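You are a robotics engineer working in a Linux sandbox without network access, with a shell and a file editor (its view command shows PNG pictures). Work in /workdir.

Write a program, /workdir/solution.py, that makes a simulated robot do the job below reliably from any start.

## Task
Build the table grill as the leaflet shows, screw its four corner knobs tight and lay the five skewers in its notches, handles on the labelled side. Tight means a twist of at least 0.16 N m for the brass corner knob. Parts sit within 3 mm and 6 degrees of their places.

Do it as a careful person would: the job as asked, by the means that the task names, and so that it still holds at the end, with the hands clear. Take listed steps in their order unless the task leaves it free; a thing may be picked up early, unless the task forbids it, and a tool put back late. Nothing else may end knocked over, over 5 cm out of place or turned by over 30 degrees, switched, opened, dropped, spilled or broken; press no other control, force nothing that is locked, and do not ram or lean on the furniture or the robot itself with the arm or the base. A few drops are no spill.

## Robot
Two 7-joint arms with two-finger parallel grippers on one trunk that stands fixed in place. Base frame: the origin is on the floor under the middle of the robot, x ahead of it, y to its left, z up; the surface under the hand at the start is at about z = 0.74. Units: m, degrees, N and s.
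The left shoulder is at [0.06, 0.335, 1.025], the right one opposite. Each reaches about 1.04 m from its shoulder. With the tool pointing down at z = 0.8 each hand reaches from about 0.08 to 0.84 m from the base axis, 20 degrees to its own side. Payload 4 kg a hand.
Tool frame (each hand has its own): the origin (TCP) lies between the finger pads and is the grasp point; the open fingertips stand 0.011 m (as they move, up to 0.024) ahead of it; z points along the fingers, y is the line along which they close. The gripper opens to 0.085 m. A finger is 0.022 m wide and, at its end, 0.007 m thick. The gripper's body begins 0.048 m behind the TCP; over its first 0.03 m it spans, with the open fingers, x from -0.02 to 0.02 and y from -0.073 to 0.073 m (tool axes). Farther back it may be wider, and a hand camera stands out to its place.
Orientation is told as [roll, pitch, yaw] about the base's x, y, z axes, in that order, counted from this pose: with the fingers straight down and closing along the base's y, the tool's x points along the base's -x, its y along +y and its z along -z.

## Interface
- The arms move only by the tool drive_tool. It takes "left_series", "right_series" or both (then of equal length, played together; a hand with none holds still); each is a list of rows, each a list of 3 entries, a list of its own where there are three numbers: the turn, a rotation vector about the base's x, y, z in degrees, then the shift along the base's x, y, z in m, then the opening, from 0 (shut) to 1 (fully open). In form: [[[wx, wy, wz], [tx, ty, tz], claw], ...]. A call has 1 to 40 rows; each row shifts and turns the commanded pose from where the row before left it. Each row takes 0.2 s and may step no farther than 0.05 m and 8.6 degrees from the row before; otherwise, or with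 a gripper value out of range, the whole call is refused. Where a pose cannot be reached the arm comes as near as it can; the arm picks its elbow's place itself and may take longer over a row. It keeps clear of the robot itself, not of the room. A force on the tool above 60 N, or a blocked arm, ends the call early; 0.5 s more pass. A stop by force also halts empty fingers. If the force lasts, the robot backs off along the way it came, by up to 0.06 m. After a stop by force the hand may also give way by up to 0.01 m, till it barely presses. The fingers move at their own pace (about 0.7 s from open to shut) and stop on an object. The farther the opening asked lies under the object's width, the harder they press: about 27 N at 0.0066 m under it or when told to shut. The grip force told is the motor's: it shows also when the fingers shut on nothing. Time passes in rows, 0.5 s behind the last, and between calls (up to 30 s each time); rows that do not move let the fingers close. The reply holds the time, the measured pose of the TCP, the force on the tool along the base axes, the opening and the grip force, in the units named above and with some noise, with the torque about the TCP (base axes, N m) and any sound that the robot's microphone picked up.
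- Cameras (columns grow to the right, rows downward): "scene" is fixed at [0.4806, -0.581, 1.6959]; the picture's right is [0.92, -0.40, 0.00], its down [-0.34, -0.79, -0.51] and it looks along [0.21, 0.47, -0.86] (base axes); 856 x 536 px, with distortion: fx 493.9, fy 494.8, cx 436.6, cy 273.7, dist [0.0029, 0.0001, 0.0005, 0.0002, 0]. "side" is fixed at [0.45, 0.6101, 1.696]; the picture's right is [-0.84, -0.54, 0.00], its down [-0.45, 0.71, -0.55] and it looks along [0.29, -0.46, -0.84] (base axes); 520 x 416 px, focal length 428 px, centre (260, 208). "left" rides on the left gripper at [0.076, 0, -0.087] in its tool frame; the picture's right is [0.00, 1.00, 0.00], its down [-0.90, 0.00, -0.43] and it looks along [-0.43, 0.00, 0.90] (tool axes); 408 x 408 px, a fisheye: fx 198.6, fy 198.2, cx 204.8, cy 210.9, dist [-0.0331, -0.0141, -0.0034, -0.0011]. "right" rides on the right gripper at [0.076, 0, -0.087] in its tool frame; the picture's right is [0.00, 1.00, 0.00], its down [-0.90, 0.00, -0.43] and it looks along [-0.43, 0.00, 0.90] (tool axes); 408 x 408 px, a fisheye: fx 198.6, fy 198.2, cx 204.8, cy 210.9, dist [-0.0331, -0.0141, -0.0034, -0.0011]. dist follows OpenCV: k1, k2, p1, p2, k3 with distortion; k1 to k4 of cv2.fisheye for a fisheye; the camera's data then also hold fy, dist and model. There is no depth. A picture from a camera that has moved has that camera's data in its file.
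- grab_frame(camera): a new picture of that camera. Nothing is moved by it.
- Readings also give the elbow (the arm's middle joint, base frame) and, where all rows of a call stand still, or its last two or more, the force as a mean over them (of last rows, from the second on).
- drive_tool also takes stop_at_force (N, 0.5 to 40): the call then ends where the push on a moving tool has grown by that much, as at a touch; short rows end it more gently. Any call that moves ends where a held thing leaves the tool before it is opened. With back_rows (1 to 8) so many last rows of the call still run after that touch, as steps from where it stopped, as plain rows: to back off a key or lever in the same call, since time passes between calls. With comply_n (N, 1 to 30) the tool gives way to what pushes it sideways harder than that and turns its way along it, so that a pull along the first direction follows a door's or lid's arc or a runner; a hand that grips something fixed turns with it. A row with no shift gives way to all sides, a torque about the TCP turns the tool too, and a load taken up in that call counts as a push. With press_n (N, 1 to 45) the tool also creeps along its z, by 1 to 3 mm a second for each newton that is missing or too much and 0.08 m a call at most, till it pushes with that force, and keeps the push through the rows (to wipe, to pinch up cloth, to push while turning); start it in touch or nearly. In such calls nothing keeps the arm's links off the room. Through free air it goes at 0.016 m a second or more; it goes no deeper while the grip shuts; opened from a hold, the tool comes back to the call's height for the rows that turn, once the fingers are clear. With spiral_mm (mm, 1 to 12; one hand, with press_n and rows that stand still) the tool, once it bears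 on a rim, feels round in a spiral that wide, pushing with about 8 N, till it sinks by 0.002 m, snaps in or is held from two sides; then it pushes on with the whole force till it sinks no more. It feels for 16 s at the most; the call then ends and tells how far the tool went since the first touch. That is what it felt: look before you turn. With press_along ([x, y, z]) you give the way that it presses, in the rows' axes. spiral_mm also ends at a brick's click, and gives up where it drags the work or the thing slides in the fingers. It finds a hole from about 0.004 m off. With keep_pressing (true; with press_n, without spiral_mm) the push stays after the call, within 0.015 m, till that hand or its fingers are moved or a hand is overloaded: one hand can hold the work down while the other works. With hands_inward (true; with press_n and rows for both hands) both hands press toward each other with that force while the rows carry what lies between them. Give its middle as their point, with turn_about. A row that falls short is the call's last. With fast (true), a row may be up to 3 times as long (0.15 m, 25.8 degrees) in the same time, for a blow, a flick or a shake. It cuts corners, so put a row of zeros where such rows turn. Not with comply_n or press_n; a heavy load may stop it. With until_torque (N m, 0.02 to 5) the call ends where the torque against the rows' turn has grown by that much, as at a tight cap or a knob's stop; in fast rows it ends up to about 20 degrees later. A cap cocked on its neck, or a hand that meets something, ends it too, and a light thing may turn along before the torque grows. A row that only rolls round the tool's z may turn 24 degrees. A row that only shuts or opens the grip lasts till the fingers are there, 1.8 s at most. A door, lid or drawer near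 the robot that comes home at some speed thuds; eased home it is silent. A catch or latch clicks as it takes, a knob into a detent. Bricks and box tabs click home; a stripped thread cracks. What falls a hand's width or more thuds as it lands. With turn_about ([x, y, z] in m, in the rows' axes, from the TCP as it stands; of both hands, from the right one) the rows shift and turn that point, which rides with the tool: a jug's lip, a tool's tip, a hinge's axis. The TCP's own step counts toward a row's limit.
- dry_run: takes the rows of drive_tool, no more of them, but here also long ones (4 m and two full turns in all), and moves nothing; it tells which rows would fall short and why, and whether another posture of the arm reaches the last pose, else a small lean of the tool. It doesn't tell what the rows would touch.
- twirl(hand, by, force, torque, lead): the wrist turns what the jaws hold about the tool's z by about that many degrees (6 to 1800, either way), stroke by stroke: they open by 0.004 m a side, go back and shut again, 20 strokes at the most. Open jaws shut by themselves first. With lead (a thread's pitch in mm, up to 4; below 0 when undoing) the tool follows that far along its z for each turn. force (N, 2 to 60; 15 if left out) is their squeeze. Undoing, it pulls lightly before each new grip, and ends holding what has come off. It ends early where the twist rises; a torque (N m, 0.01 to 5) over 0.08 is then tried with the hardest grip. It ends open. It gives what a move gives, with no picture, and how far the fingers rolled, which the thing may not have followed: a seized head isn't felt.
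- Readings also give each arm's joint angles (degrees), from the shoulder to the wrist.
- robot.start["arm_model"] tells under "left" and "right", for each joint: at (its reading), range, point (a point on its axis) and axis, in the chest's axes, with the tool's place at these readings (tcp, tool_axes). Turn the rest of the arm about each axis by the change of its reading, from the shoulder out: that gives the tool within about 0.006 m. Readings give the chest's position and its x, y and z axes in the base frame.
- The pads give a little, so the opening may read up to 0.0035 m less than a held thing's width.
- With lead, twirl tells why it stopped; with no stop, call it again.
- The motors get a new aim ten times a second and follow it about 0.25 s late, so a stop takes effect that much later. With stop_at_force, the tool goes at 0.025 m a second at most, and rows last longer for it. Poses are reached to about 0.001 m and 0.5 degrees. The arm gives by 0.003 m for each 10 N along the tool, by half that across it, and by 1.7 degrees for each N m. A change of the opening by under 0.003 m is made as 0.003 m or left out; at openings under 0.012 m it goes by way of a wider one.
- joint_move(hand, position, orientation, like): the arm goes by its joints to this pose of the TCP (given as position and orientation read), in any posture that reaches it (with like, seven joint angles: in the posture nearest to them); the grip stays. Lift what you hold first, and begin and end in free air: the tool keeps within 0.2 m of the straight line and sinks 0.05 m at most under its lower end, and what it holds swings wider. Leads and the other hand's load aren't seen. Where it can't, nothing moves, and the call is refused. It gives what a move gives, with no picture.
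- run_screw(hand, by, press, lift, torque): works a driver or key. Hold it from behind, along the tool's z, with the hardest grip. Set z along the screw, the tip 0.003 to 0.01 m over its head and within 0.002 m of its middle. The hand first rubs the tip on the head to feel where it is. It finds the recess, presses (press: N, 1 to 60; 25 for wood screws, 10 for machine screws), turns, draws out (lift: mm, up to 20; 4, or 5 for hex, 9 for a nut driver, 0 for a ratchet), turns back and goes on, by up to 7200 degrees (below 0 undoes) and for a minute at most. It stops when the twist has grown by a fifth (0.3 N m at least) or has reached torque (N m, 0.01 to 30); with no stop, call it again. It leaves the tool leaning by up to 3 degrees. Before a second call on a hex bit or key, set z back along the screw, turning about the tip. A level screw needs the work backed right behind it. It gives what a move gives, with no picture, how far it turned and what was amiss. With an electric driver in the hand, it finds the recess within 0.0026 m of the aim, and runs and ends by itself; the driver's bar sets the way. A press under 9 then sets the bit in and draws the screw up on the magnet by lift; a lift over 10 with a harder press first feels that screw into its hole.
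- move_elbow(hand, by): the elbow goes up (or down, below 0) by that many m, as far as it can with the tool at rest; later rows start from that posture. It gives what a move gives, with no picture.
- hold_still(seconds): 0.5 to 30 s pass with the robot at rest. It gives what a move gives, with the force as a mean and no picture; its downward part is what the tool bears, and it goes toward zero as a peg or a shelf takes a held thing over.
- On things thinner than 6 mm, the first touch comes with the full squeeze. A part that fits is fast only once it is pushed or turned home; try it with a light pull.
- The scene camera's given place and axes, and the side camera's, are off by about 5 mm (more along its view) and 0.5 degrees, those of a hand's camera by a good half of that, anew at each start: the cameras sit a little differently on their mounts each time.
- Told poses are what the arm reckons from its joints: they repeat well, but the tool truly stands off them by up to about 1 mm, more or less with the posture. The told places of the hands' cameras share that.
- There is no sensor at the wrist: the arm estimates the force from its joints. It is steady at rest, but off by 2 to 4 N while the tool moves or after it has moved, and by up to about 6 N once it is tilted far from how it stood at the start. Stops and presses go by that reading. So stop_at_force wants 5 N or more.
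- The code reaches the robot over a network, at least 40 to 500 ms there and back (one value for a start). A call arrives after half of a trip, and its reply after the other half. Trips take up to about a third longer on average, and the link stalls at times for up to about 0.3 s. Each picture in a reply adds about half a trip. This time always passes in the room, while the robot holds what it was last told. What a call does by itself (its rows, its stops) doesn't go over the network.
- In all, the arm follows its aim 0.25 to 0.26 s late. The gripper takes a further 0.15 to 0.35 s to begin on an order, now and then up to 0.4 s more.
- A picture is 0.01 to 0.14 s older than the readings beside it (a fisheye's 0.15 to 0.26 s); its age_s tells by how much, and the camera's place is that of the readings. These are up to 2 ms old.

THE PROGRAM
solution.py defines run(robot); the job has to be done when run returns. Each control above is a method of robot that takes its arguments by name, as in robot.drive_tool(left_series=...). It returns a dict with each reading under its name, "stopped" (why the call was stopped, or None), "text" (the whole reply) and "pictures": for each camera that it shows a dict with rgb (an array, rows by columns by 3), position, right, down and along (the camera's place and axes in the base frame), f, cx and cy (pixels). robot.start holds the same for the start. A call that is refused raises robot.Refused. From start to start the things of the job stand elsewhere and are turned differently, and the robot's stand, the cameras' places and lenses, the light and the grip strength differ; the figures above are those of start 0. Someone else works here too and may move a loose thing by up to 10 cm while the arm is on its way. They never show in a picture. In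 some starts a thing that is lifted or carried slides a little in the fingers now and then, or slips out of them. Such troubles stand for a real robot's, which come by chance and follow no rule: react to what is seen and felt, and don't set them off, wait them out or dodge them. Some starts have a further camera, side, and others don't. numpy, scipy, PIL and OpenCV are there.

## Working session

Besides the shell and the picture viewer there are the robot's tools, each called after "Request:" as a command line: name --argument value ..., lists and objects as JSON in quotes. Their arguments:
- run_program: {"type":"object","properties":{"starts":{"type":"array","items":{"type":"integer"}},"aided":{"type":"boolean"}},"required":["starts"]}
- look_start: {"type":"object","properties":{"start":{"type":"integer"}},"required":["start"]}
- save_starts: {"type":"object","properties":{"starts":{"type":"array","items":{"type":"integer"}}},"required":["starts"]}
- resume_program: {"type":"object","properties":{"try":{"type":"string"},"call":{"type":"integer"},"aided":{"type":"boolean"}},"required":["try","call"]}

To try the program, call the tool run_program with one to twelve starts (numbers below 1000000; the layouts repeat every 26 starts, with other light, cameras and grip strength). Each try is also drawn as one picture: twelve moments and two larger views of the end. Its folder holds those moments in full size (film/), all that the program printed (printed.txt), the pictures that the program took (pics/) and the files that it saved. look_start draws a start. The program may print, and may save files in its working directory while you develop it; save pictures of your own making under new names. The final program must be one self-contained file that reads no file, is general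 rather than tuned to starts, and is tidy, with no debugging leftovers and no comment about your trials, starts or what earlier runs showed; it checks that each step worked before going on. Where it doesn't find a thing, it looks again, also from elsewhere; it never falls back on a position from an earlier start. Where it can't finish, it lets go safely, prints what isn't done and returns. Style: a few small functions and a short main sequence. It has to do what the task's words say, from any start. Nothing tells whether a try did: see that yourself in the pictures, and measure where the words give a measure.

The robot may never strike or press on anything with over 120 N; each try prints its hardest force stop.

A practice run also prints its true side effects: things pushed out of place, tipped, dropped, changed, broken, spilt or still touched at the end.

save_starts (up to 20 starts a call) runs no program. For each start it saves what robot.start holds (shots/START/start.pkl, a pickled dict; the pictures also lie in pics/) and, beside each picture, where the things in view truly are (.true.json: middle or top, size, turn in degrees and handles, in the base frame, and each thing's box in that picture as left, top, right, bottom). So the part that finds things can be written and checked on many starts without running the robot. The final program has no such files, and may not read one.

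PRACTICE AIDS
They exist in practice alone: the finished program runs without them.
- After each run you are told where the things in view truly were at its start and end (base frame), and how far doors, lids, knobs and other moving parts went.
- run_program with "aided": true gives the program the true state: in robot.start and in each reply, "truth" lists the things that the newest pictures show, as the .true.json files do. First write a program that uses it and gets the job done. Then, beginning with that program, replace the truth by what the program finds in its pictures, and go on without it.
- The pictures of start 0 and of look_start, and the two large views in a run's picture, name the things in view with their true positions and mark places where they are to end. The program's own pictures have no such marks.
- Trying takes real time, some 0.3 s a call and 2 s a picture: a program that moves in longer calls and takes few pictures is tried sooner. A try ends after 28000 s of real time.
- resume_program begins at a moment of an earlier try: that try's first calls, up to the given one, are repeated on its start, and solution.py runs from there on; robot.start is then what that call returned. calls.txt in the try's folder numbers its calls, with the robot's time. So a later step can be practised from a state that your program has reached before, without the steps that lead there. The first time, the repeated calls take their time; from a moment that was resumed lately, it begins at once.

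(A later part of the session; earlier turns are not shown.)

Request:
run_program --starts '[130,131,132,133,134,135,136,137,138,139,140,141]' --aided true

```text
start 130: the program ran to its end; ended at 775 s after 387 calls; force stops 0; side effects: none; picture: runs/032_start130/film.png
truly, at the start (base frame, m): notched grill wall middle [0.67, 0.245, 0.778], turned 0.0 degrees; grill end wall middle [0.562, 0.093, 0.761], turned -115.0 degrees; cast charcoal grate middle [0.62, 0.429, 0.754], turned 28.0 degrees; notched grill wall middle [0.67, 0.297, 0.778], turned 0.0 degrees; grill end wall middle [0.546, -0.06, 0.761], turned 114.0 degrees; cast charcoal grate middle [0.928, 0.384, 0.754], turned 109.0 degrees; dark-handled skewer middle [0.7, -0.177, 0.76], turned -90.0 degrees; dark-handled skewer middle [0.7, -0.221, 0.76], turned -90.0 degrees; dark-handled skewer middle [0.7, -0.265, 0.76], turned -90.0 degrees; dark-handled skewer middle [0.7, -0.309, 0.76], turned -90.0 degrees; dark-handled skewer middle [0.656, -0.418, 0.745], turned -70.0 degrees; brass corner knob middle [0.492, -0.363, 0.752], turned -129.0 degrees; brass corner knob middle [0.54, -0.207, 0.752], turned -166.0 degrees; brass corner knob middle [0.877, -0.113, 0.752], turned -56.0 degrees; brass corner knob middle [0.542, -0.335, 0.752], turned -87.0 degrees; table grill pan middle [0.705, 0.035, 0.801], turned -90.0 degrees
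truly, at the end (base frame, m): notched grill wall middle [0.77, 0.035, 0.815], turned -90.0 degrees; grill end wall middle [0.706, 0.178, 0.815], turned -180.0 degrees; cast charcoal grate middle [0.705, -0.027, 0.788], turned 90.0 degrees; notched grill wall middle [0.64, 0.035, 0.815], turned -90.0 degrees; grill end wall middle [0.706, -0.109, 0.815], turned 0.0 degrees; cast charcoal grate middle [0.705, 0.096, 0.788], turned 90.0 degrees; dark-handled skewer middle [0.7, -0.177, 0.76], turned -90.0 degrees; dark-handled skewer middle [0.7, -0.221, 0.76], turned -90.0 degrees; dark-handled skewer middle [0.7, -0.265, 0.76], turned -90.0 degrees; dark-handled skewer middle [0.7, -0.309, 0.76], turned -90.0 degrees; dark-handled skewer middle [0.656, -0.418, 0.745], turned -70.0 degrees; brass corner knob middle [0.492, -0.363, 0.752], turned -129.0 degrees; brass corner knob middle [0.54, -0.207, 0.752], turned -166.0 degrees; brass corner knob middle [0.877, -0.113, 0.752], turned -56.0 degrees; brass corner knob middle [0.542, -0.335, 0.752], turned -87.0 degrees
While fitting grate 1: the grate is not where it was.
While fitting long wall 2: the long wall has slipped from the hand.
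While fitting end wall 2: the end wall has slipped from the hand.
The grill is built, its knobs are tight and the skewers lie in it.

start 131: the program ran to its end; ended at 1121 s after 478 calls; force stops 0; side effects: none; picture: runs/032_start131/film.png
truly, at the start (base frame, m): notched grill wall middle [0.67, 0.195, 0.778], turned 0.0 degrees; grill end wall middle [0.541, 0.065, 0.778], turned -90.0 degrees; cast charcoal grate middle [0.591, 0.38, 0.754], turned -10.0 degrees; notched grill wall middle [0.67, 0.247, 0.778], turned 0.0 degrees; grill end wall middle [0.525, -0.186, 0.747], turned 86.0 degrees; cast charcoal grate middle [0.751, 0.37, 0.754], turned -163.0 degrees; dark-handled skewer middle [0.7, -0.227, 0.76], turned -90.0 degrees; dark-handled skewer middle [0.7, -0.271, 0.76], turned -90.0 degrees; dark-handled skewer middle [0.7, -0.315, 0.76], turned -90.0 degrees; dark-handled skewer middle [0.7, -0.359, 0.76], turned -90.0 degrees; dark-handled skewer middle [0.763, -0.48, 0.745], turned 128.0 degrees; brass corner knob middle [0.586, -0.106, 0.752], turned -139.0 degrees; brass corner knob middle [0.581, -0.166, 0.752], turned -54.0 degrees; brass corner knob middle [0.515, -0.343, 0.752], turned 164.0 degrees; brass corner knob middle [0.565, -0.49, 0.752], turned 97.0 degrees; table grill pan middle [0.705, -0.015, 0.801], turned -90.0 degrees
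truly, at the end (base frame, m): notched grill wall middle [0.641, -0.016, 0.815], turned 90.0 degrees; grill end wall middle [0.706, -0.16, 0.815], turned 0.0 degrees; cast charcoal grate middle [0.706, 0.045, 0.788], turned -90.0 degrees; notched grill wall middle [0.77, -0.016, 0.815], turned 90.0 degrees; grill end wall middle [0.705, 0.128, 0.815], turned -180.0 degrees; cast charcoal grate middle [0.706, -0.077, 0.788], turned -90.0 degrees; dark-handled skewer middle [0.7, -0.227, 0.76], turned -90.0 degrees; dark-handled skewer middle [0.7, -0.271, 0.76], turned -90.0 degrees; dark-handled skewer middle [0.7, -0.315, 0.76], turned -90.0 degrees; dark-handled skewer middle [0.7, -0.359, 0.76], turned -90.0 degrees; dark-handled skewer middle [0.763, -0.48, 0.745], turned 128.0 degrees; brass corner knob middle [0.586, -0.106, 0.752], turned -139.0 degrees; brass corner knob middle [0.581, -0.166, 0.752], turned -54.0 degrees; brass corner knob middle [0.515, -0.343, 0.752], turned 164.0 degrees; brass corner knob middle [0.565, -0.49, 0.752], turned 97.0 degrees
While fitting long wall 1: the long wall has slipped from the hand.
While fitting long wall 1: the long wall has slipped from the hand.
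While fitting long wall 1: the long wall has slipped from the hand.
While fitting long wall 1: the long wall is not where it was.
While fitting long wall 2: the long wall is not where it was.
While fitting long wall 2: the long wall is not where it was.
While fitting end wall 2: the end wall has slipped from the hand.
The grill is built, its knobs are tight and the skewers lie in it.

start 132: the program ran to its end; ended at 755 s after 399 calls; force stops 0; side effects: none; picture: runs/032_start132/film.png
truly, at the start (base frame, m): notched grill wall middle [0.67, 0.145, 0.778], turned 0.0 degrees; grill end wall middle [0.541, 0.015, 0.778], turned -90.0 degrees; cast charcoal grate middle [0.6, 0.364, 0.754], turned 173.0 degrees; notched grill wall middle [0.67, 0.197, 0.778], turned 0.0 degrees; grill end wall middle [0.541, -0.145, 0.778], turned -90.0 degrees; cast charcoal grate middle [0.761, 0.347, 0.754], turned -106.0 degrees; dark-handled skewer middle [0.749, -0.244, 0.745], turned -6.0 degrees; dark-handled skewer middle [0.491, -0.149, 0.745], turned 6.0 degrees; dark-handled skewer middle [0.7, -0.365, 0.76], turned -90.0 degrees; dark-handled skewer middle [0.7, -0.409, 0.76], turned -90.0 degrees; dark-handled skewer middle [0.719, -0.454, 0.76], turned 95.0 degrees; brass corner knob middle [0.597, 0.013, 0.752], turned 146.0 degrees; brass corner knob middle [0.713, -0.575, 0.752], turned -4.0 degrees; brass corner knob middle [0.542, -0.269, 0.752], turned 176.0 degrees; brass corner knob middle [0.561, -0.527, 0.752], turned -172.0 degrees; table grill pan middle [0.705, -0.065, 0.801], turned -90.0 degrees
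truly, at the end (base frame, m): notched grill wall middle [0.77, -0.065, 0.815], turned 90.0 degrees; grill end wall middle [0.706, 0.078, 0.815], turned -180.0 degrees; cast charcoal grate middle [0.705, -0.005, 0.788], turned 90.0 degrees; notched grill wall middle [0.64, -0.065, 0.815], turned -90.0 degrees; grill end wall middle [0.705, -0.209, 0.815], turned 0.0 degrees; cast charcoal grate middle [0.704, -0.126, 0.788], turned -90.0 degrees; dark-handled skewer middle [0.749, -0.244, 0.745], turned -6.0 degrees; dark-handled skewer middle [0.491, -0.149, 0.745], turned 6.0 degrees; dark-handled skewer middle [0.7, -0.365, 0.76], turned -90.0 degrees; dark-handled skewer middle [0.7, -0.409, 0.76], turned -90.0 degrees; dark-handled skewer middle [0.719, -0.454, 0.76], turned 95.0 degrees; brass corner knob middle [0.597, 0.013, 0.752], turned 146.0 degrees; brass corner knob middle [0.713, -0.575, 0.752], turned -4.0 degrees; brass corner knob middle [0.542, -0.269, 0.752], turned 176.0 degrees; brass corner knob middle [0.561, -0.527, 0.752], turned -172.0 degrees
While fitting long wall 1: the long wall has slipped from the hand.
While fitting end wall 2: the end wall has slipped from the hand.
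The grill is built, its knobs are tight and the skewers lie in it.

start 133: the program ran to its end; ended at 996 s after 463 calls; force stops 0; side effects: none; picture: runs/032_start133/film.png
truly, at the start (base frame, m): notched grill wall middle [0.67, 0.345, 0.778], turned 0.0 degrees; grill end wall middle [0.534, 0.228, 0.761], turned 109.0 degrees; cast charcoal grate middle [0.618, 0.592, 0.754], turned -160.0 degrees; notched grill wall middle [0.67, 0.397, 0.778], turned 0.0 degrees; grill end wall middle [0.566, 0.08, 0.761], turned -100.0 degrees; cast charcoal grate middle [0.914, 0.481, 0.754], turned -8.0 degrees; dark-handled skewer middle [0.758, -0.062, 0.758], turned 86.0 degrees; dark-handled skewer middle [0.7, -0.121, 0.76], turned -90.0 degrees; dark-handled skewer middle [0.7, -0.165, 0.76], turned -90.0 degrees; dark-handled skewer middle [0.7, -0.209, 0.76], turned -90.0 degrees; dark-handled skewer middle [0.725, -0.331, 0.745], turned -66.0 degrees; brass corner knob middle [0.562, -0.028, 0.752], turned 58.0 degrees; brass corner knob middle [0.552, -0.392, 0.752], turned 104.0 degrees; brass corner knob middle [0.515, 0.08, 0.752], turned 131.0 degrees; brass corner knob middle [0.565, -0.275, 0.752], turned -153.0 degrees; table grill pan middle [0.705, 0.135, 0.801], turned -90.0 degrees
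truly, at the end (base frame, m): notched grill wall middle [0.771, 0.135, 0.815], turned -90.0 degrees; grill end wall middle [0.705, 0.279, 0.815], turned 180.0 degrees; cast charcoal grate middle [0.705, 0.074, 0.788], turned 90.0 degrees; notched grill wall middle [0.64, 0.136, 0.815], turned 90.0 degrees; grill end wall middle [0.705, -0.009, 0.815], turned 0.0 degrees; cast charcoal grate middle [0.706, 0.196, 0.788], turned 90.0 degrees; dark-handled skewer middle [0.758, -0.062, 0.758], turned 86.0 degrees; dark-handled skewer middle [0.7, -0.121, 0.76], turned -90.0 degrees; dark-handled skewer middle [0.7, -0.165, 0.76], turned -90.0 degrees; dark-handled skewer middle [0.7, -0.209, 0.76], turned -90.0 degrees; dark-handled skewer middle [0.725, -0.331, 0.745], turned -66.0 degrees; brass corner knob middle [0.562, -0.028, 0.752], turned 58.0 degrees; brass corner knob middle [0.552, -0.392, 0.752], turned 104.0 degrees; brass corner knob middle [0.514, 0.078, 0.752], turned 133.0 degrees; brass corner knob middle [0.565, -0.275, 0.752], turned -153.0 degrees
While fitting long wall 2: the long wall has slipped from the hand.
While fitting long wall 2: the long wall has slipped from the hand.
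While fitting long wall 2: the long wall has slipped from the hand.
While fitting long wall 2: the long wall has slipped from the hand.
While fitting end wall 1: the end wall is not where it was.
While fitting end wall 2: the end wall has slipped from the hand.
The grill is built, its knobs are tight and the skewers lie in it.

start 134: the program ran to its end; ended at 713 s after 365 calls; force stops 0; side effects: none; picture: runs/032_start134/film.png
truly, at the start (base frame, m): notched grill wall middle [0.67, 0.245, 0.778], turned 0.0 degrees; grill end wall middle [0.552, 0.082, 0.761], turned 142.0 degrees; cast charcoal grate middle [0.583, 0.407, 0.754], turned 95.0 degrees; notched grill wall middle [0.67, 0.297, 0.778], turned 0.0 degrees; grill end wall middle [0.541, -0.045, 0.778], turned -90.0 degrees; cast charcoal grate middle [0.921, 0.434, 0.754], turned -91.0 degrees; dark-handled skewer middle [0.7, -0.177, 0.76], turned -90.0 degrees; dark-handled skewer middle [0.7, -0.221, 0.76], turned -90.0 degrees; dark-handled skewer middle [0.7, -0.265, 0.76], turned -90.0 degrees; dark-handled skewer middle [0.7, -0.309, 0.76], turned -90.0 degrees; dark-handled skewer middle [0.7, -0.353, 0.76], turned -90.0 degrees; brass corner knob middle [0.737, -0.129, 0.752], turned 79.0 degrees; brass corner knob middle [0.878, -0.289, 0.752], turned -9.0 degrees; brass corner knob middle [0.649, -0.406, 0.752], turned 110.0 degrees; brass corner knob middle [0.537, -0.256, 0.752], turned 6.0 degrees
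truly, at the end (base frame, m): notched grill wall middle [0.77, 0.035, 0.815], turned -90.0 degrees; grill end wall middle [0.705, 0.179, 0.815], turned -180.0 degrees; cast charcoal grate middle [0.706, -0.027, 0.788], turned 90.0 degrees; notched grill wall middle [0.64, 0.035, 0.815], turned 90.0 degrees; grill end wall middle [0.705, -0.109, 0.815], turned 0.0 degrees; cast charcoal grate middle [0.705, 0.095, 0.788], turned -90.0 degrees; dark-handled skewer middle [0.7, -0.177, 0.76], turned -90.0 degrees; dark-handled skewer middle [0.7, -0.221, 0.76], turned -90.0 degrees; dark-handled skewer middle [0.7, -0.265, 0.76], turned -90.0 degrees; dark-handled skewer middle [0.7, -0.309, 0.76], turned -90.0 degrees; dark-handled skewer middle [0.7, -0.353, 0.76], turned -90.0 degrees; brass corner knob middle [0.737, -0.129, 0.752], turned 79.0 degrees; brass corner knob middle [0.878, -0.289, 0.752], turned -9.0 degrees; brass corner knob middle [0.649, -0.406, 0.752], turned 110.0 degrees; brass corner knob middle [0.537, -0.256, 0.752], turned 6.0 degrees
While fitting long wall 2: the long wall has slipped from the hand.
While fitting end wall 2: the end wall has slipped from the hand.
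The grill is built, its knobs are tight and the skewers lie in it.

start 135: the program ran to its end; ended at 698 s after 386 calls; force stops 0; side effects: none; picture: runs/032_start135/film.png
truly, at the start (base frame, m): notched grill wall middle [0.672, 0.245, 0.778], turned 0.0 degrees; grill end wall middle [0.515, 0.269, 0.747], turned 88.0 degrees; cast charcoal grate middle [0.647, 0.43, 0.754], turned -66.0 degrees; notched grill wall middle [0.67, 0.297, 0.778], turned 0.0 degrees; grill end wall middle [0.544, 0.051, 0.761], turned 77.0 degrees; cast charcoal grate middle [0.837, 0.453, 0.754], turned -1.0 degrees; dark-handled skewer middle [0.7, -0.177, 0.76], turned -90.0 degrees; dark-handled skewer middle [0.7, -0.221, 0.76], turned -90.0 degrees; dark-handled skewer middle [0.7, -0.265, 0.76], turned -90.0 degrees; dark-handled skewer middle [0.647, -0.426, 0.745], turned -86.0 degrees; dark-handled skewer middle [0.726, -0.338, 0.76], turned 108.0 degrees; brass corner knob middle [0.587, -0.065, 0.752], turned -2.0 degrees; brass corner knob middle [0.519, -0.074, 0.752], turned -13.0 degrees; brass corner knob middle [0.53, -0.129, 0.752], turned 53.0 degrees; brass corner knob middle [0.511, -0.34, 0.752], turned 157.0 degrees; table grill pan middle [0.705, 0.035, 0.801], turned -90.0 degrees
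truly, at the end (base frame, m): notched grill wall middle [0.769, 0.035, 0.815], turned -90.0 degrees; grill end wall middle [0.705, 0.178, 0.815], turned -180.0 degrees; cast charcoal grate middle [0.705, -0.027, 0.788], turned -90.0 degrees; notched grill wall middle [0.64, 0.034, 0.815], turned -90.0 degrees; grill end wall middle [0.706, -0.109, 0.815], turned 0.0 degrees; cast charcoal grate middle [0.705, 0.096, 0.788], turned -90.0 degrees; dark-handled skewer middle [0.7, -0.177, 0.76], turned -90.0 degrees; dark-handled skewer middle [0.7, -0.221, 0.76], turned -90.0 degrees; dark-handled skewer middle [0.7, -0.265, 0.76], turned -90.0 degrees; dark-handled skewer middle [0.647, -0.426, 0.745], turned -86.0 degrees; dark-handled skewer middle [0.726, -0.338, 0.76], turned 108.0 degrees; brass corner knob middle [0.587, -0.065, 0.752], turned -2.0 degrees; brass corner knob middle [0.519, -0.074, 0.752], turned -13.0 degrees; brass corner knob middle [0.53, -0.129, 0.752], turned 53.0 degrees; brass corner knob middle [0.511, -0.34, 0.752], turned 157.0 degrees
While fitting long wall 2: the long wall has slipped from the hand.
While fitting end wall 2: the end wall has slipped from the hand.
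The grill is built, its knobs are tight and the skewers lie in it.

start 136: the program ran to its end; ended at 1177 s after 498 calls; force stops 0; side effects: none; picture: runs/032_start136/film.png
truly, at the start (base frame, m): notched grill wall middle [0.67, 0.195, 0.778], turned 0.0 degrees; grill end wall middle [0.541, 0.065, 0.778], turned -90.0 degrees; cast charcoal grate middle [0.647, 0.358, 0.754], turned 15.0 degrees; notched grill wall middle [0.67, 0.247, 0.778], turned 0.0 degrees; grill end wall middle [0.549, -0.117, 0.751], turned -89.0 degrees; cast charcoal grate middle [0.923, 0.339, 0.754], turned 160.0 degrees; dark-handled skewer middle [0.828, -0.07, 0.745], turned 174.0 degrees; dark-handled skewer middle [0.676, -0.447, 0.745], turned -91.0 degrees; dark-handled skewer middle [0.7, -0.315, 0.76], turned -90.0 degrees; dark-handled skewer middle [0.7, -0.359, 0.76], turned -90.0 degrees; dark-handled skewer middle [0.7, -0.403, 0.76], turned -90.0 degrees; brass corner knob middle [0.517, -0.312, 0.752], turned -109.0 degrees; brass corner knob middle [0.546, -0.373, 0.752], turned 139.0 degrees; brass corner knob middle [0.652, -0.509, 0.752], turned -42.0 degrees; brass corner knob middle [0.535, -0.245, 0.752], turned 51.0 degrees; table grill pan middle [0.705, -0.015, 0.801], turned -90.0 degrees
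truly, at the end (base frame, m): notched grill wall middle [0.64, -0.015, 0.815], turned 90.0 degrees; grill end wall middle [0.706, -0.159, 0.815], turned 0.0 degrees; cast charcoal grate middle [0.705, -0.077, 0.788], turned 89.0 degrees; notched grill wall middle [0.769, -0.016, 0.815], turned 90.0 degrees; grill end wall middle [0.705, 0.129, 0.815], turned -180.0 degrees; cast charcoal grate middle [0.706, 0.046, 0.788], turned 90.0 degrees; dark-handled skewer middle [0.828, -0.07, 0.745], turned 174.0 degrees; dark-handled skewer middle [0.676, -0.447, 0.745], turned -91.0 degrees; dark-handled skewer middle [0.7, -0.315, 0.76], turned -90.0 degrees; dark-handled skewer middle [0.7, -0.359, 0.76], turned -90.0 degrees; dark-handled skewer middle [0.7, -0.403, 0.76], turned -90.0 degrees; brass corner knob middle [0.517, -0.312, 0.752], turned -109.0 degrees; brass corner knob middle [0.546, -0.373, 0.752], turned 139.0 degrees; brass corner knob middle [0.652, -0.509, 0.752], turned -42.0 degrees; brass corner knob middle [0.535, -0.245, 0.752], turned 51.0 degrees
While fitting long wall 1: the long wall has slipped from the hand.
While fitting long wall 1: the long wall is not where it was.
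While fitting long wall 1: the long wall is not where it was.
While fitting long wall 2: there is no way to move the long wall.
While fitting end wall 2: the end wall has slipped from the hand.
The grill is built, its knobs are tight and the skewers lie in it.

start 137: the program ran to its end; ended at 768 s after 372 calls; force stops 0; side effects: none; picture: runs/032_start137/film.png
truly, at the start (base frame, m): notched grill wall middle [0.72, 0.195, 0.778], turned 0.0 degrees; grill end wall middle [0.61, 0.108, 0.761], turned 82.0 degrees; cast charcoal grate middle [0.607, 0.421, 0.754], turned -153.0 degrees; notched grill wall middle [0.72, 0.247, 0.778], turned 0.0 degrees; grill end wall middle [0.61, -0.134, 0.751], turned 88.0 degrees; cast charcoal grate middle [0.83, 0.354, 0.754], turned 45.0 degrees; dark-handled skewer middle [0.75, -0.227, 0.76], turned -90.0 degrees; dark-handled skewer middle [0.75, -0.271, 0.76], turned -90.0 degrees; dark-handled skewer middle [0.75, -0.315, 0.76], turned -90.0 degrees; dark-handled skewer middle [0.75, -0.359, 0.76], turned -90.0 degrees; dark-handled skewer middle [0.75, -0.403, 0.76], turned -90.0 degrees; brass corner knob middle [0.836, -0.538, 0.752], turned -64.0 degrees; brass corner knob middle [0.605, -0.459, 0.752], turned -110.0 degrees; brass corner knob middle [0.679, -0.459, 0.752], turned -40.0 degrees; brass corner knob middle [0.581, -0.289, 0.752], turned -123.0 degrees
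truly, at the end (base frame, m): notched grill wall middle [0.818, -0.012, 0.815], turned -88.0 degrees; grill end wall middle [0.758, -0.159, 0.815], turned 2.0 degrees; cast charcoal grate middle [0.75, 0.046, 0.788], turned -88.0 degrees; notched grill wall middle [0.688, -0.017, 0.815], turned -88.0 degrees; grill end wall middle [0.749, 0.129, 0.815], turned -178.0 degrees; cast charcoal grate middle [0.755, -0.076, 0.788], turned 92.0 degrees; dark-handled skewer middle [0.75, -0.227, 0.76], turned -90.0 degrees; dark-handled skewer middle [0.75, -0.271, 0.76], turned -90.0 degrees; dark-handled skewer middle [0.75, -0.315, 0.76], turned -90.0 degrees; dark-handled skewer middle [0.75, -0.359, 0.76], turned -90.0 degrees; dark-handled skewer middle [0.75, -0.403, 0.76], turned -90.0 degrees; brass corner knob middle [0.836, -0.538, 0.752], turned -64.0 degrees; brass corner knob middle [0.605, -0.459, 0.752], turned -110.0 degrees; brass corner knob middle [0.679, -0.459, 0.752], turned -40.0 degrees; brass corner knob middle [0.581, -0.289, 0.752], turned -123.0 degrees
While fitting long wall 1: the long wall has slipped from the hand.
The grill is built, its knobs are tight and the skewers lie in it.

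start 138: the program ran to its end; ended at 922 s after 397 calls; force stops 0; side effects: none; picture: runs/032_start138/film.png
truly, at the start (base frame, m): notched grill wall middle [0.67, 0.245, 0.778], turned 0.0 degrees; grill end wall middle [0.541, 0.115, 0.778], turned -90.0 degrees; cast charcoal grate middle [0.597, 0.444, 0.754], turned 53.0 degrees; notched grill wall middle [0.67, 0.297, 0.778], turned 0.0 degrees; grill end wall middle [0.555, -0.05, 0.761], turned -94.0 degrees; cast charcoal grate middle [0.908, 0.381, 0.754], turned 26.0 degrees; dark-handled skewer middle [0.7, -0.177, 0.76], turned -90.0 degrees; dark-handled skewer middle [0.7, -0.221, 0.76], turned -90.0 degrees; dark-handled skewer middle [0.703, -0.141, 0.745], turned 92.0 degrees; dark-handled skewer middle [0.74, -0.295, 0.76], turned 83.0 degrees; dark-handled skewer middle [0.7, -0.353, 0.76], turned -90.0 degrees; brass corner knob middle [0.511, -0.309, 0.752], turned 21.0 degrees; brass corner knob middle [0.543, -0.15, 0.752], turned -63.0 degrees; brass corner knob middle [0.547, -0.394, 0.752], turned 57.0 degrees; brass corner knob middle [0.685, -0.421, 0.752], turned 48.0 degrees; table grill pan middle [0.705, 0.035, 0.801], turned -90.0 degrees
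truly, at the end (base frame, m): notched grill wall middle [0.674, 0.287, 0.774], turned 0.0 degrees; grill end wall middle [0.541, 0.115, 0.778], turned -90.0 degrees; cast charcoal grate middle [0.705, -0.027, 0.788], turned 90.0 degrees; notched grill wall middle [0.67, 0.297, 0.778], turned 0.0 degrees; grill end wall middle [0.555, -0.05, 0.761], turned -94.0 degrees; cast charcoal grate middle [0.705, 0.096, 0.788], turned -90.0 degrees; dark-handled skewer middle [0.7, -0.177, 0.76], turned -90.0 degrees; dark-handled skewer middle [0.7, -0.221, 0.76], turned -90.0 degrees; dark-handled skewer middle [0.703, -0.141, 0.745], turned 92.0 degrees; dark-handled skewer middle [0.74, -0.295, 0.76], turned 83.0 degrees; dark-handled skewer middle [0.7, -0.353, 0.76], turned -90.0 degrees; brass corner knob middle [0.511, -0.309, 0.752], turned 21.0 degrees; brass corner knob middle [0.543, -0.15, 0.752], turned -63.0 degrees; brass corner knob middle [0.547, -0.394, 0.752], turned 57.0 degrees; brass corner knob middle [0.685, -0.421, 0.752], turned 48.0 degrees
While fitting grate 1: the grate is not where it was.
While fitting long wall 1: the long wall has slipped from the hand.
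While fitting long wall 1: the long wall is not where it was.
While fitting long wall 1: the left arm stopped short: out of reach.
While fitting long wall 1: the fingers met something on the way to the long wall.
While fitting long wall 1: the long wall lies otherwise than it seemed.
While fitting long wall 1: the long wall is not where it was.
While fitting long wall 1: the long wall is not where it was.
While fitting long wall 1: the long wall is not where it was.
While fitting long wall 1: there is no way to move the long wall.
While fitting long wall 1: the long wall is not where it was.
While fitting long wall 1: the long wall is not where it was.
While fitting long wall 1: there is no way to move the long wall.
While fitting long wall 1: there is no way to move the long wall.
Not done: fitting long wall 1, fitting long wall 2, fitting end wall 1, fitting end wall 2.

start 139: the program ran to its end; ended at 1174 s after 620 calls; force stops 0; side effects: mg end0 on the floor; picture: runs/032_start139/film.png
truly, at the start (base frame, m): notched grill wall middle [0.67, 0.245, 0.778], turned 0.0 degrees; grill end wall middle [0.541, 0.115, 0.778], turned -90.0 degrees; cast charcoal grate middle [0.548, 0.471, 0.754], turned -169.0 degrees; notched grill wall middle [0.67, 0.297, 0.778], turned 0.0 degrees; grill end wall middle [0.541, -0.045, 0.778], turned -90.0 degrees; cast charcoal grate middle [0.845, 0.47, 0.754], turned 131.0 degrees; dark-handled skewer middle [0.7, -0.177, 0.76], turned -90.0 degrees; dark-handled skewer middle [0.7, -0.221, 0.76], turned -90.0 degrees; dark-handled skewer middle [0.754, -0.134, 0.745], turned -90.0 degrees; dark-handled skewer middle [0.779, -0.3, 0.761], turned -74.0 degrees; dark-handled skewer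 middle [0.705, -0.433, 0.745], turned -65.0 degrees; brass corner knob middle [0.6, 0.13, 0.752], turned 168.0 degrees; brass corner knob middle [0.509, -0.202, 0.752], turned 27.0 degrees; brass corner knob middle [0.523, -0.345, 0.752], turned -53.0 degrees; brass corner knob middle [0.538, -0.419, 0.752], turned -179.0 degrees
truly, at the end (base frame, m): notched grill wall middle [0.77, 0.035, 0.815], turned -90.0 degrees; grill end wall middle [0.287, -0.051, 0.022], turned 133.0 degrees; cast charcoal grate middle [0.705, -0.026, 0.788], turned 90.0 degrees; notched grill wall middle [0.64, 0.035, 0.815], turned -90.0 degrees; grill end wall middle [0.705, -0.109, 0.815], turned 0.0 degrees; cast charcoal grate middle [0.705, 0.096, 0.788], turned 90.0 degrees; dark-handled skewer middle [0.7, -0.177, 0.76], turned -90.0 degrees; dark-handled skewer middle [0.7, -0.221, 0.76], turned -90.0 degrees; dark-handled skewer middle [0.754, -0.134, 0.745], turned -90.0 degrees; dark-handled skewer middle [0.779, -0.3, 0.761], turned -74.0 degrees; dark-handled skewer middle [0.705, -0.433, 0.745], turned -65.0 degrees; brass corner knob middle [0.6, 0.13, 0.752], turned 168.0 degrees; brass corner knob middle [0.509, -0.202, 0.752], turned 27.0 degrees; brass corner knob middle [0.523, -0.345, 0.752], turned -53.0 degrees; brass corner knob middle [0.538, -0.419, 0.752], turned -179.0 degrees
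While fitting grate 1: the grate is not where it was.
While fitting long wall 2: the long wall has slipped from the hand.
While fitting end wall 2: the end wall has slipped from the hand.
While fitting end wall 2: the end wall has slipped from the hand.
TIME LIMIT ['fitting end wall 2']
The grill is built, its knobs are tight and the skewers lie in it.

start 140: the program ran to its end; ended at 835 s after 430 calls; force stops 0; side effects: none; picture: runs/032_start140/film.png
truly, at the start (base frame, m): notched grill wall middle [0.72, 0.145, 0.778], turned 0.0 degrees; grill end wall middle [0.579, 0.024, 0.761], turned 120.0 degrees; cast charcoal grate middle [0.659, 0.425, 0.754], turned 69.0 degrees; notched grill wall middle [0.72, 0.197, 0.778], turned 0.0 degrees; grill end wall middle [0.591, -0.145, 0.778], turned -90.0 degrees; cast charcoal grate middle [0.949, 0.323, 0.754], turned 77.0 degrees; dark-handled skewer middle [0.75, -0.277, 0.76], turned -90.0 degrees; dark-handled skewer middle [0.75, -0.321, 0.76], turned -90.0 degrees; dark-handled skewer middle [0.75, -0.365, 0.76], turned -90.0 degrees; dark-handled skewer middle [0.75, -0.409, 0.76], turned -90.0 degrees; dark-handled skewer middle [0.739, -0.501, 0.747], turned 69.0 degrees; brass corner knob middle [0.587, -0.498, 0.752], turned 108.0 degrees; brass corner knob middle [0.787, -0.229, 0.752], turned -108.0 degrees; brass corner knob middle [0.588, -0.311, 0.752], turned 37.0 degrees; brass corner knob middle [0.57, -0.246, 0.752], turned -16.0 degrees; table grill pan middle [0.755, -0.065, 0.801], turned -90.0 degrees
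truly, at the end (base frame, m): notched grill wall middle [0.815, -0.073, 0.815], turned 89.0 degrees; grill end wall middle [0.753, 0.073, 0.815], turned 179.0 degrees; cast charcoal grate middle [0.75, -0.011, 0.788], turned 89.0 degrees; notched grill wall middle [0.684, -0.07, 0.815], turned -91.0 degrees; grill end wall middle [0.748, -0.215, 0.815], turned -1.0 degrees; cast charcoal grate middle [0.749, -0.133, 0.788], turned 89.0 degrees; dark-handled skewer middle [0.75, -0.277, 0.76], turned -90.0 degrees; dark-handled skewer middle [0.75, -0.321, 0.76], turned -90.0 degrees; dark-handled skewer middle [0.75, -0.365, 0.76], turned -90.0 degrees; dark-handled skewer middle [0.75, -0.409, 0.76], turned -90.0 degrees; dark-handled skewer middle [0.739, -0.501, 0.747], turned 69.0 degrees; brass corner knob middle [0.587, -0.498, 0.752], turned 108.0 degrees; brass corner knob middle [0.787, -0.229, 0.752], turned -108.0 degrees; brass corner knob middle [0.588, -0.311, 0.752], turned 37.0 degrees; brass corner knob middle [0.57, -0.246, 0.752], turned -16.0 degrees
While fitting long wall 1: the long wall has slipped from the hand.
While fitting long wall 1: there is no way to move the long wall.
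While fitting end wall 2: the end wall has slipped from the hand.
The grill is built, its knobs are tight and the skewers lie in it.

start 141: the program ran to its end; ended at 528 s after 239 calls; force stops 0; side effects: none; picture: runs/032_start141/film.png
truly, at the start (base frame, m): notched grill wall middle [0.67, 0.195, 0.778], turned 0.0 degrees; grill end wall middle [0.541, 0.065, 0.778], turned -90.0 degrees; cast charcoal grate middle [0.607, 0.396, 0.754], turned 178.0 degrees; notched grill wall middle [0.67, 0.247, 0.778], turned 0.0 degrees; grill end wall middle [0.541, -0.095, 0.778], turned -90.0 degrees; cast charcoal grate middle [0.902, 0.42, 0.754], turned 80.0 degrees; dark-handled skewer middle [0.677, -0.201, 0.745], turned 92.0 degrees; dark-handled skewer middle [0.7, -0.271, 0.76], turned -90.0 degrees; dark-handled skewer middle [0.7, -0.315, 0.76], turned -90.0 degrees; dark-handled skewer middle [0.7, -0.359, 0.76], turned -90.0 degrees; dark-handled skewer middle [0.7, -0.403, 0.76], turned -90.0 degrees; brass corner knob middle [0.718, -0.513, 0.752], turned -179.0 degrees; brass corner knob middle [0.595, -0.136, 0.752], turned -173.0 degrees; brass corner knob middle [0.809, -0.463, 0.752], turned 154.0 degrees; brass corner knob middle [0.579, -0.454, 0.752], turned 129.0 degrees
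truly, at the end (base frame, m): notched grill wall middle [0.769, -0.016, 0.815], turned 90.0 degrees; grill end wall middle [0.54, 0.065, 0.778], turned -90.0 degrees; cast charcoal grate middle [0.706, -0.077, 0.788], turned -90.0 degrees; notched grill wall middle [0.598, 0.053, 0.751], turned -90.0 degrees; grill end wall middle [0.541, -0.095, 0.778], turned -90.0 degrees; cast charcoal grate middle [0.706, 0.046, 0.788], turned 90.0 degrees; dark-handled skewer middle [0.677, -0.201, 0.745], turned 92.0 degrees; dark-handled skewer middle [0.7, -0.271, 0.76], turned -90.0 degrees; dark-handled skewer middle [0.7, -0.315, 0.76], turned -90.0 degrees; dark-handled skewer middle [0.7, -0.359, 0.76], turned -90.0 degrees; dark-handled skewer middle [0.7, -0.403, 0.76], turned -90.0 degrees; brass corner knob middle [0.718, -0.513, 0.752], turned -179.0 degrees; brass corner knob middle [0.595, -0.136, 0.752], turned -173.0 degrees; brass corner knob middle [0.809, -0.463, 0.752], turned 154.0 degrees; brass corner knob middle [0.579, -0.454, 0.752], turned 129.0 degrees
While fitting long wall 2: the long wall has slipped from the hand.
While fitting long wall 2: there is no way to move the long wall.
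While fitting long wall 2: there is no way to move the long wall.
While fitting long wall 2: there is no way to move the long wall.
While fitting long wall 2: there is no way to move the long wall.
While fitting long wall 2: there is no way to move the long wall.
While fitting long wall 2: there is no way to move the long wall.
While fitting long wall 2: there is no way to move the long wall.
While fitting long wall 2: there is no way to move the long wall.
While fitting long wall 2: there is no way to move the long wall.
While fitting long wall 2: there is no way to move the long wall.
While fitting long wall 2: there is no way to move the long wall.
Not done: fitting long wall 2, fitting end wall 1, fitting end wall 2.
```

```bash
cd /workdir; grep -v "travel\|merits\|shut in" runs/032_start139/log.txt | cut -c1-170 | grep -A22 "STAGED DROP end" | head -30; echo; grep -v "travel\|merits\|shut in" runs/032_start141/log.txt | cut -c1-170 | grep -A8 "STAGED DROP" | head -12; echo;  grep -v "travel\|merits\|shut in\|long wall [01]\." runs/032_start138/log.txt | cut -c1-170 | grep -A40 "STAGED DROP" | head -44
```

```text
 570 c157 p86 STAGED DROP end wall [782. 399. 772.]
 570 c157 p86 !! While fitting end wall 2: the end wall has slipped from the hand.
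 578 c159 p89     end wall 1.12 1.11 1.11 0.10
 578 c160 p89   found end wall [778. 395. 755.] err [ 0.1  0.6 -0.2] yaw -0.1 tilt 90.2/90.0
 578 c164 p89 plan end wall left 22.4 False [778. 395. 741.] lean 90 slant 0 [517. -41. 741.]
 592 c165 p91   refined 1.05 1.05 end wall [778. 394. 755.] err [-0.1  0.3  0.1] yaw 0.1 tilt 89.8/90.0
 592 c169 p91 plan end wall left 22.6 False [778. 394. 741.] lean 90 slant 0 [517. -41. 741.]
 600 c171 p92   refined 1.14 1.23 end wall [778. 395. 756.] err [-0.   1.1  0.5] yaw 0.0 tilt 89.1/90.0
 608 c171 p92   gap 0.0692 short [ 0.3  0.   0.2  0.  -0.  -0.4]
 615 c171 p92   heard thud, thud, thud, thud drive_tool
 615 c171 p92 !! While fitting end wall 2: the end wall has slipped from the hand.
 631 c173 p95     end wall 0.39 0.34 0.25 -29.58
 664 c178 p105     end wall 0.31 0.11 0.11 0.03 0.02 -0.08
 699 c184 p113     end wall 0.40 0.06 0.01 -0.05 -0.05 -0.81
 743 c191 p125     end wall 0.40 0.40 0.05 0.01 -0.05 -0.09
 764 c193 p128     end wall 0.31 -0.01 -0.09 -0.19
 779 c193 p132   elbow left [0.1912, 0.6502, 1.2651]
 798 c199 p138     end wall 0.06 0.05 0.01 -0.11 -0.28 -0.35
 835 c206 p146     end wall 0.07 0.07 0.05 0.04 -0.15 -0.71
 854 c206 p149   elbow left [0.3328, 0.135, 1.279]
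 868 c206 p153   elbow right [0.324, -0.6141, 1.1882]
 877 c206 p154   elbow right [0.404, -0.1859, 1.2198]
 886 c212 p158     end wall 0.14 0.07 0.05 0.05 0.04 -0.15

 341 c112 p48 STAGED DROP long wall 13 [642.   9. 916.]
 343 c112 p48 !! While fitting long wall 2: the long wall has slipped from the hand.
 351 c114 p51     long wall 1.12 0.71 0.68 0.16
 351 c116 p51   found long wall [597.  53. 752.] err [-1.1 -0.2  0.7] yaw -0.3 tilt 72.0/73.0
 351 c116 p51 !! While fitting long wall 2: there is no way to move the long wall.
 365 c119 p54     long wall 1.11 1.01 0.82 0.20
 365 c121 p54   found long wall [597.  53. 752.] err [-1.4 -0.4  0.6] yaw -0.2 tilt 72.0/73.0
 365 c121 p54 !! While fitting long wall 2: there is no way to move the long wall.
 382 c124 p57     long wall 1.12 1.00 0.78 -0.01

 284 c107 p42 STAGED DROP long wall 4 [658. 231. 965.]
 285 c107 p42 !! While fitting long wall 1: the long wall has slipped from the hand.
 296 c110 p45   found long wall [669. 271. 782.] err [0.3 0.6 0.4] yaw -0.1 tilt 49.9/49.0
 296 c120 p45 plan long wall left 35.1 False [669. 271. 782.] lean 90 slant 20 [591. 595. 741.]
 316 c121 p47   refined 0.99 0.93 long wall [669. 270. 783.] err [-0.   0.2  1. ] yaw -0.2 tilt 48.9/49.0
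 316 c131 p47 plan long wall left 35.4 False [669. 270. 783.] lean 90 slant 20 [549. 595. 741.]
 330 c133 p48   refined 1.02 1.10 long wall [669. 270. 783.] err [-0.  -0.   0.8] yaw -0.2 tilt 48.8/49.0
 344 c133 p48   gap 0.0249 short [-1.2  0.2  0.9  0.  -0.1 -0.1]
 344 c133 p48 !! While fitting long wall 1: the long wall is not where it was.
 346 c133 p48 stuck left None [0.5855, 0.2869, 0.7934] [-18.0, 7.8, 178.0] [16.2, 44.8, 0.8, 94.4, 29.1, 41.4, -37.1] [1.0, 0.8, -4.8] time: 345.8 left_position: [0.5855,
 346 c133 p48 !! While fitting long wall 1: the left arm stopped short: out of reach.
 441 c146 p69   elbow left [0.067, 0.6761, 1.2649]
 456 c146 p72   elbow left [0.3351, 0.1458, 1.284]
 486 c154 p81 plan long wall left 7.5 True [671. 296. 778.] lean 44 slant 0 
 503 c154 p82   elbow left [0.3089, 0.6571, 1.1131]
 506 c155 p83   refined 0.89 1.12 long wall [670. 297. 778.] err [-2.  15.3  6.4] yaw -0.0 tilt 2.2/24.0
 506 c155 p83 plan long wall left 7.6 True [670. 297. 778.] lean 44 slant 0 
 514 c157 p84   refined 0.86 0.90 long wall [670. 297. 778.] err [-2.1 15.4  6.4] yaw 0.0 tilt 2.3/24.0
 522 c157 p84 !! While fitting long wall 1: the fingers met something on the way to the long wall.
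 525 c158 p84 plan long wall left 8.1 True [670. 297. 778.] lean 44 slant 0 
 535 c160 p86   refined 0.77 0.80 long wall [669. 297. 779.] err [-2.7 15.1  6.9] yaw -0.1 tilt 1.7/25.0
 535 c160 p86 plan long wall left 8.5 True [669. 297. 779.] lean 44 slant 0 
 541 c162 p87   refined 0.84 1.12 long wall [669. 284. 782.] err [-2.7  1.7  9.8] yaw -0.1 tilt 26.0/25.0
 541 c162 p87 !! While fitting long wall 1: the long wall lies otherwise than it seemed.
 545 c163 p87 plan long wall left 7.7 True [669. 284. 782.] lean 44 slant 0 
 557 c165 p89   refined 0.84 0.77 long wall [670. 297. 779.] err [-2.3 14.8  6.9] yaw -0.1 tilt 1.5/25.0
 557 c165 p89 plan long wall left 9.0 True [670. 297. 779.] lean 44 slant 0 
 563 c167 p90   refined 0.78 0.83 long wall [670. 297. 779.] err [-2.5 14.9  7. ] yaw -0.1 tilt 1.7/25.0
 577 c167 p90   gap 0.0087 short [ 0.8  1.3 -0.2 -0.   0.3  0.4]
 577 c167 p90 !! While fitting long wall 1: the long wall is not where it was.
 586 c167 p91 unwind left [  12.1   41.4   42.5   65.7  137.5  -88.3 -154.1] [ -1.5  33.2  21.2  72.8  68.8  -9.1 -77. ] 0.05
 609 c173 p93   found long wall [671. 297. 779.] err [ 0.8 -1.3  0.8] yaw -0.1 tilt 1.5/2.0
 609 c173 p93   found long wall [626. 286. 781.] err [-44.4 -11.6   3.3] yaw -0.4 tilt 19.6/2.0
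 609 c174 p93 plan long wall left 11.8 True [626. 286. 781.] lean 44 slant 0 
 624 c176 p95 !! While fitting long wall 1: the long wall is not where it was.
 638 c180 p98   found long wall [674. 291. 776.] err [-0.3  3.9  2. ] yaw -0.2 tilt 24.0/15.0
 638 c181 p98 plan long wall left 14.3 True [671. 297. 779.] lean 44 slant 0 
 649 c184 p100   refined 0.80 0.99 long wall [671. 297. 779.] err [-2.5  9.6  4.5] yaw -0.1 tilt 1.5/15.0
 649 c184 p100 plan long wall left 14.9 True [671. 297. 779.] lean 44 slant 0 
 658 c186 p101   refined 0.71 0.66 long wall [671. 297. 779.] err [-2.6  9.9  4.9] yaw -0.1 tilt 1.5/15.0
 672 c186 p101   gap 0.0095 short [-0.1 -0.5  0.  -0.3  0.1  0.1]
```

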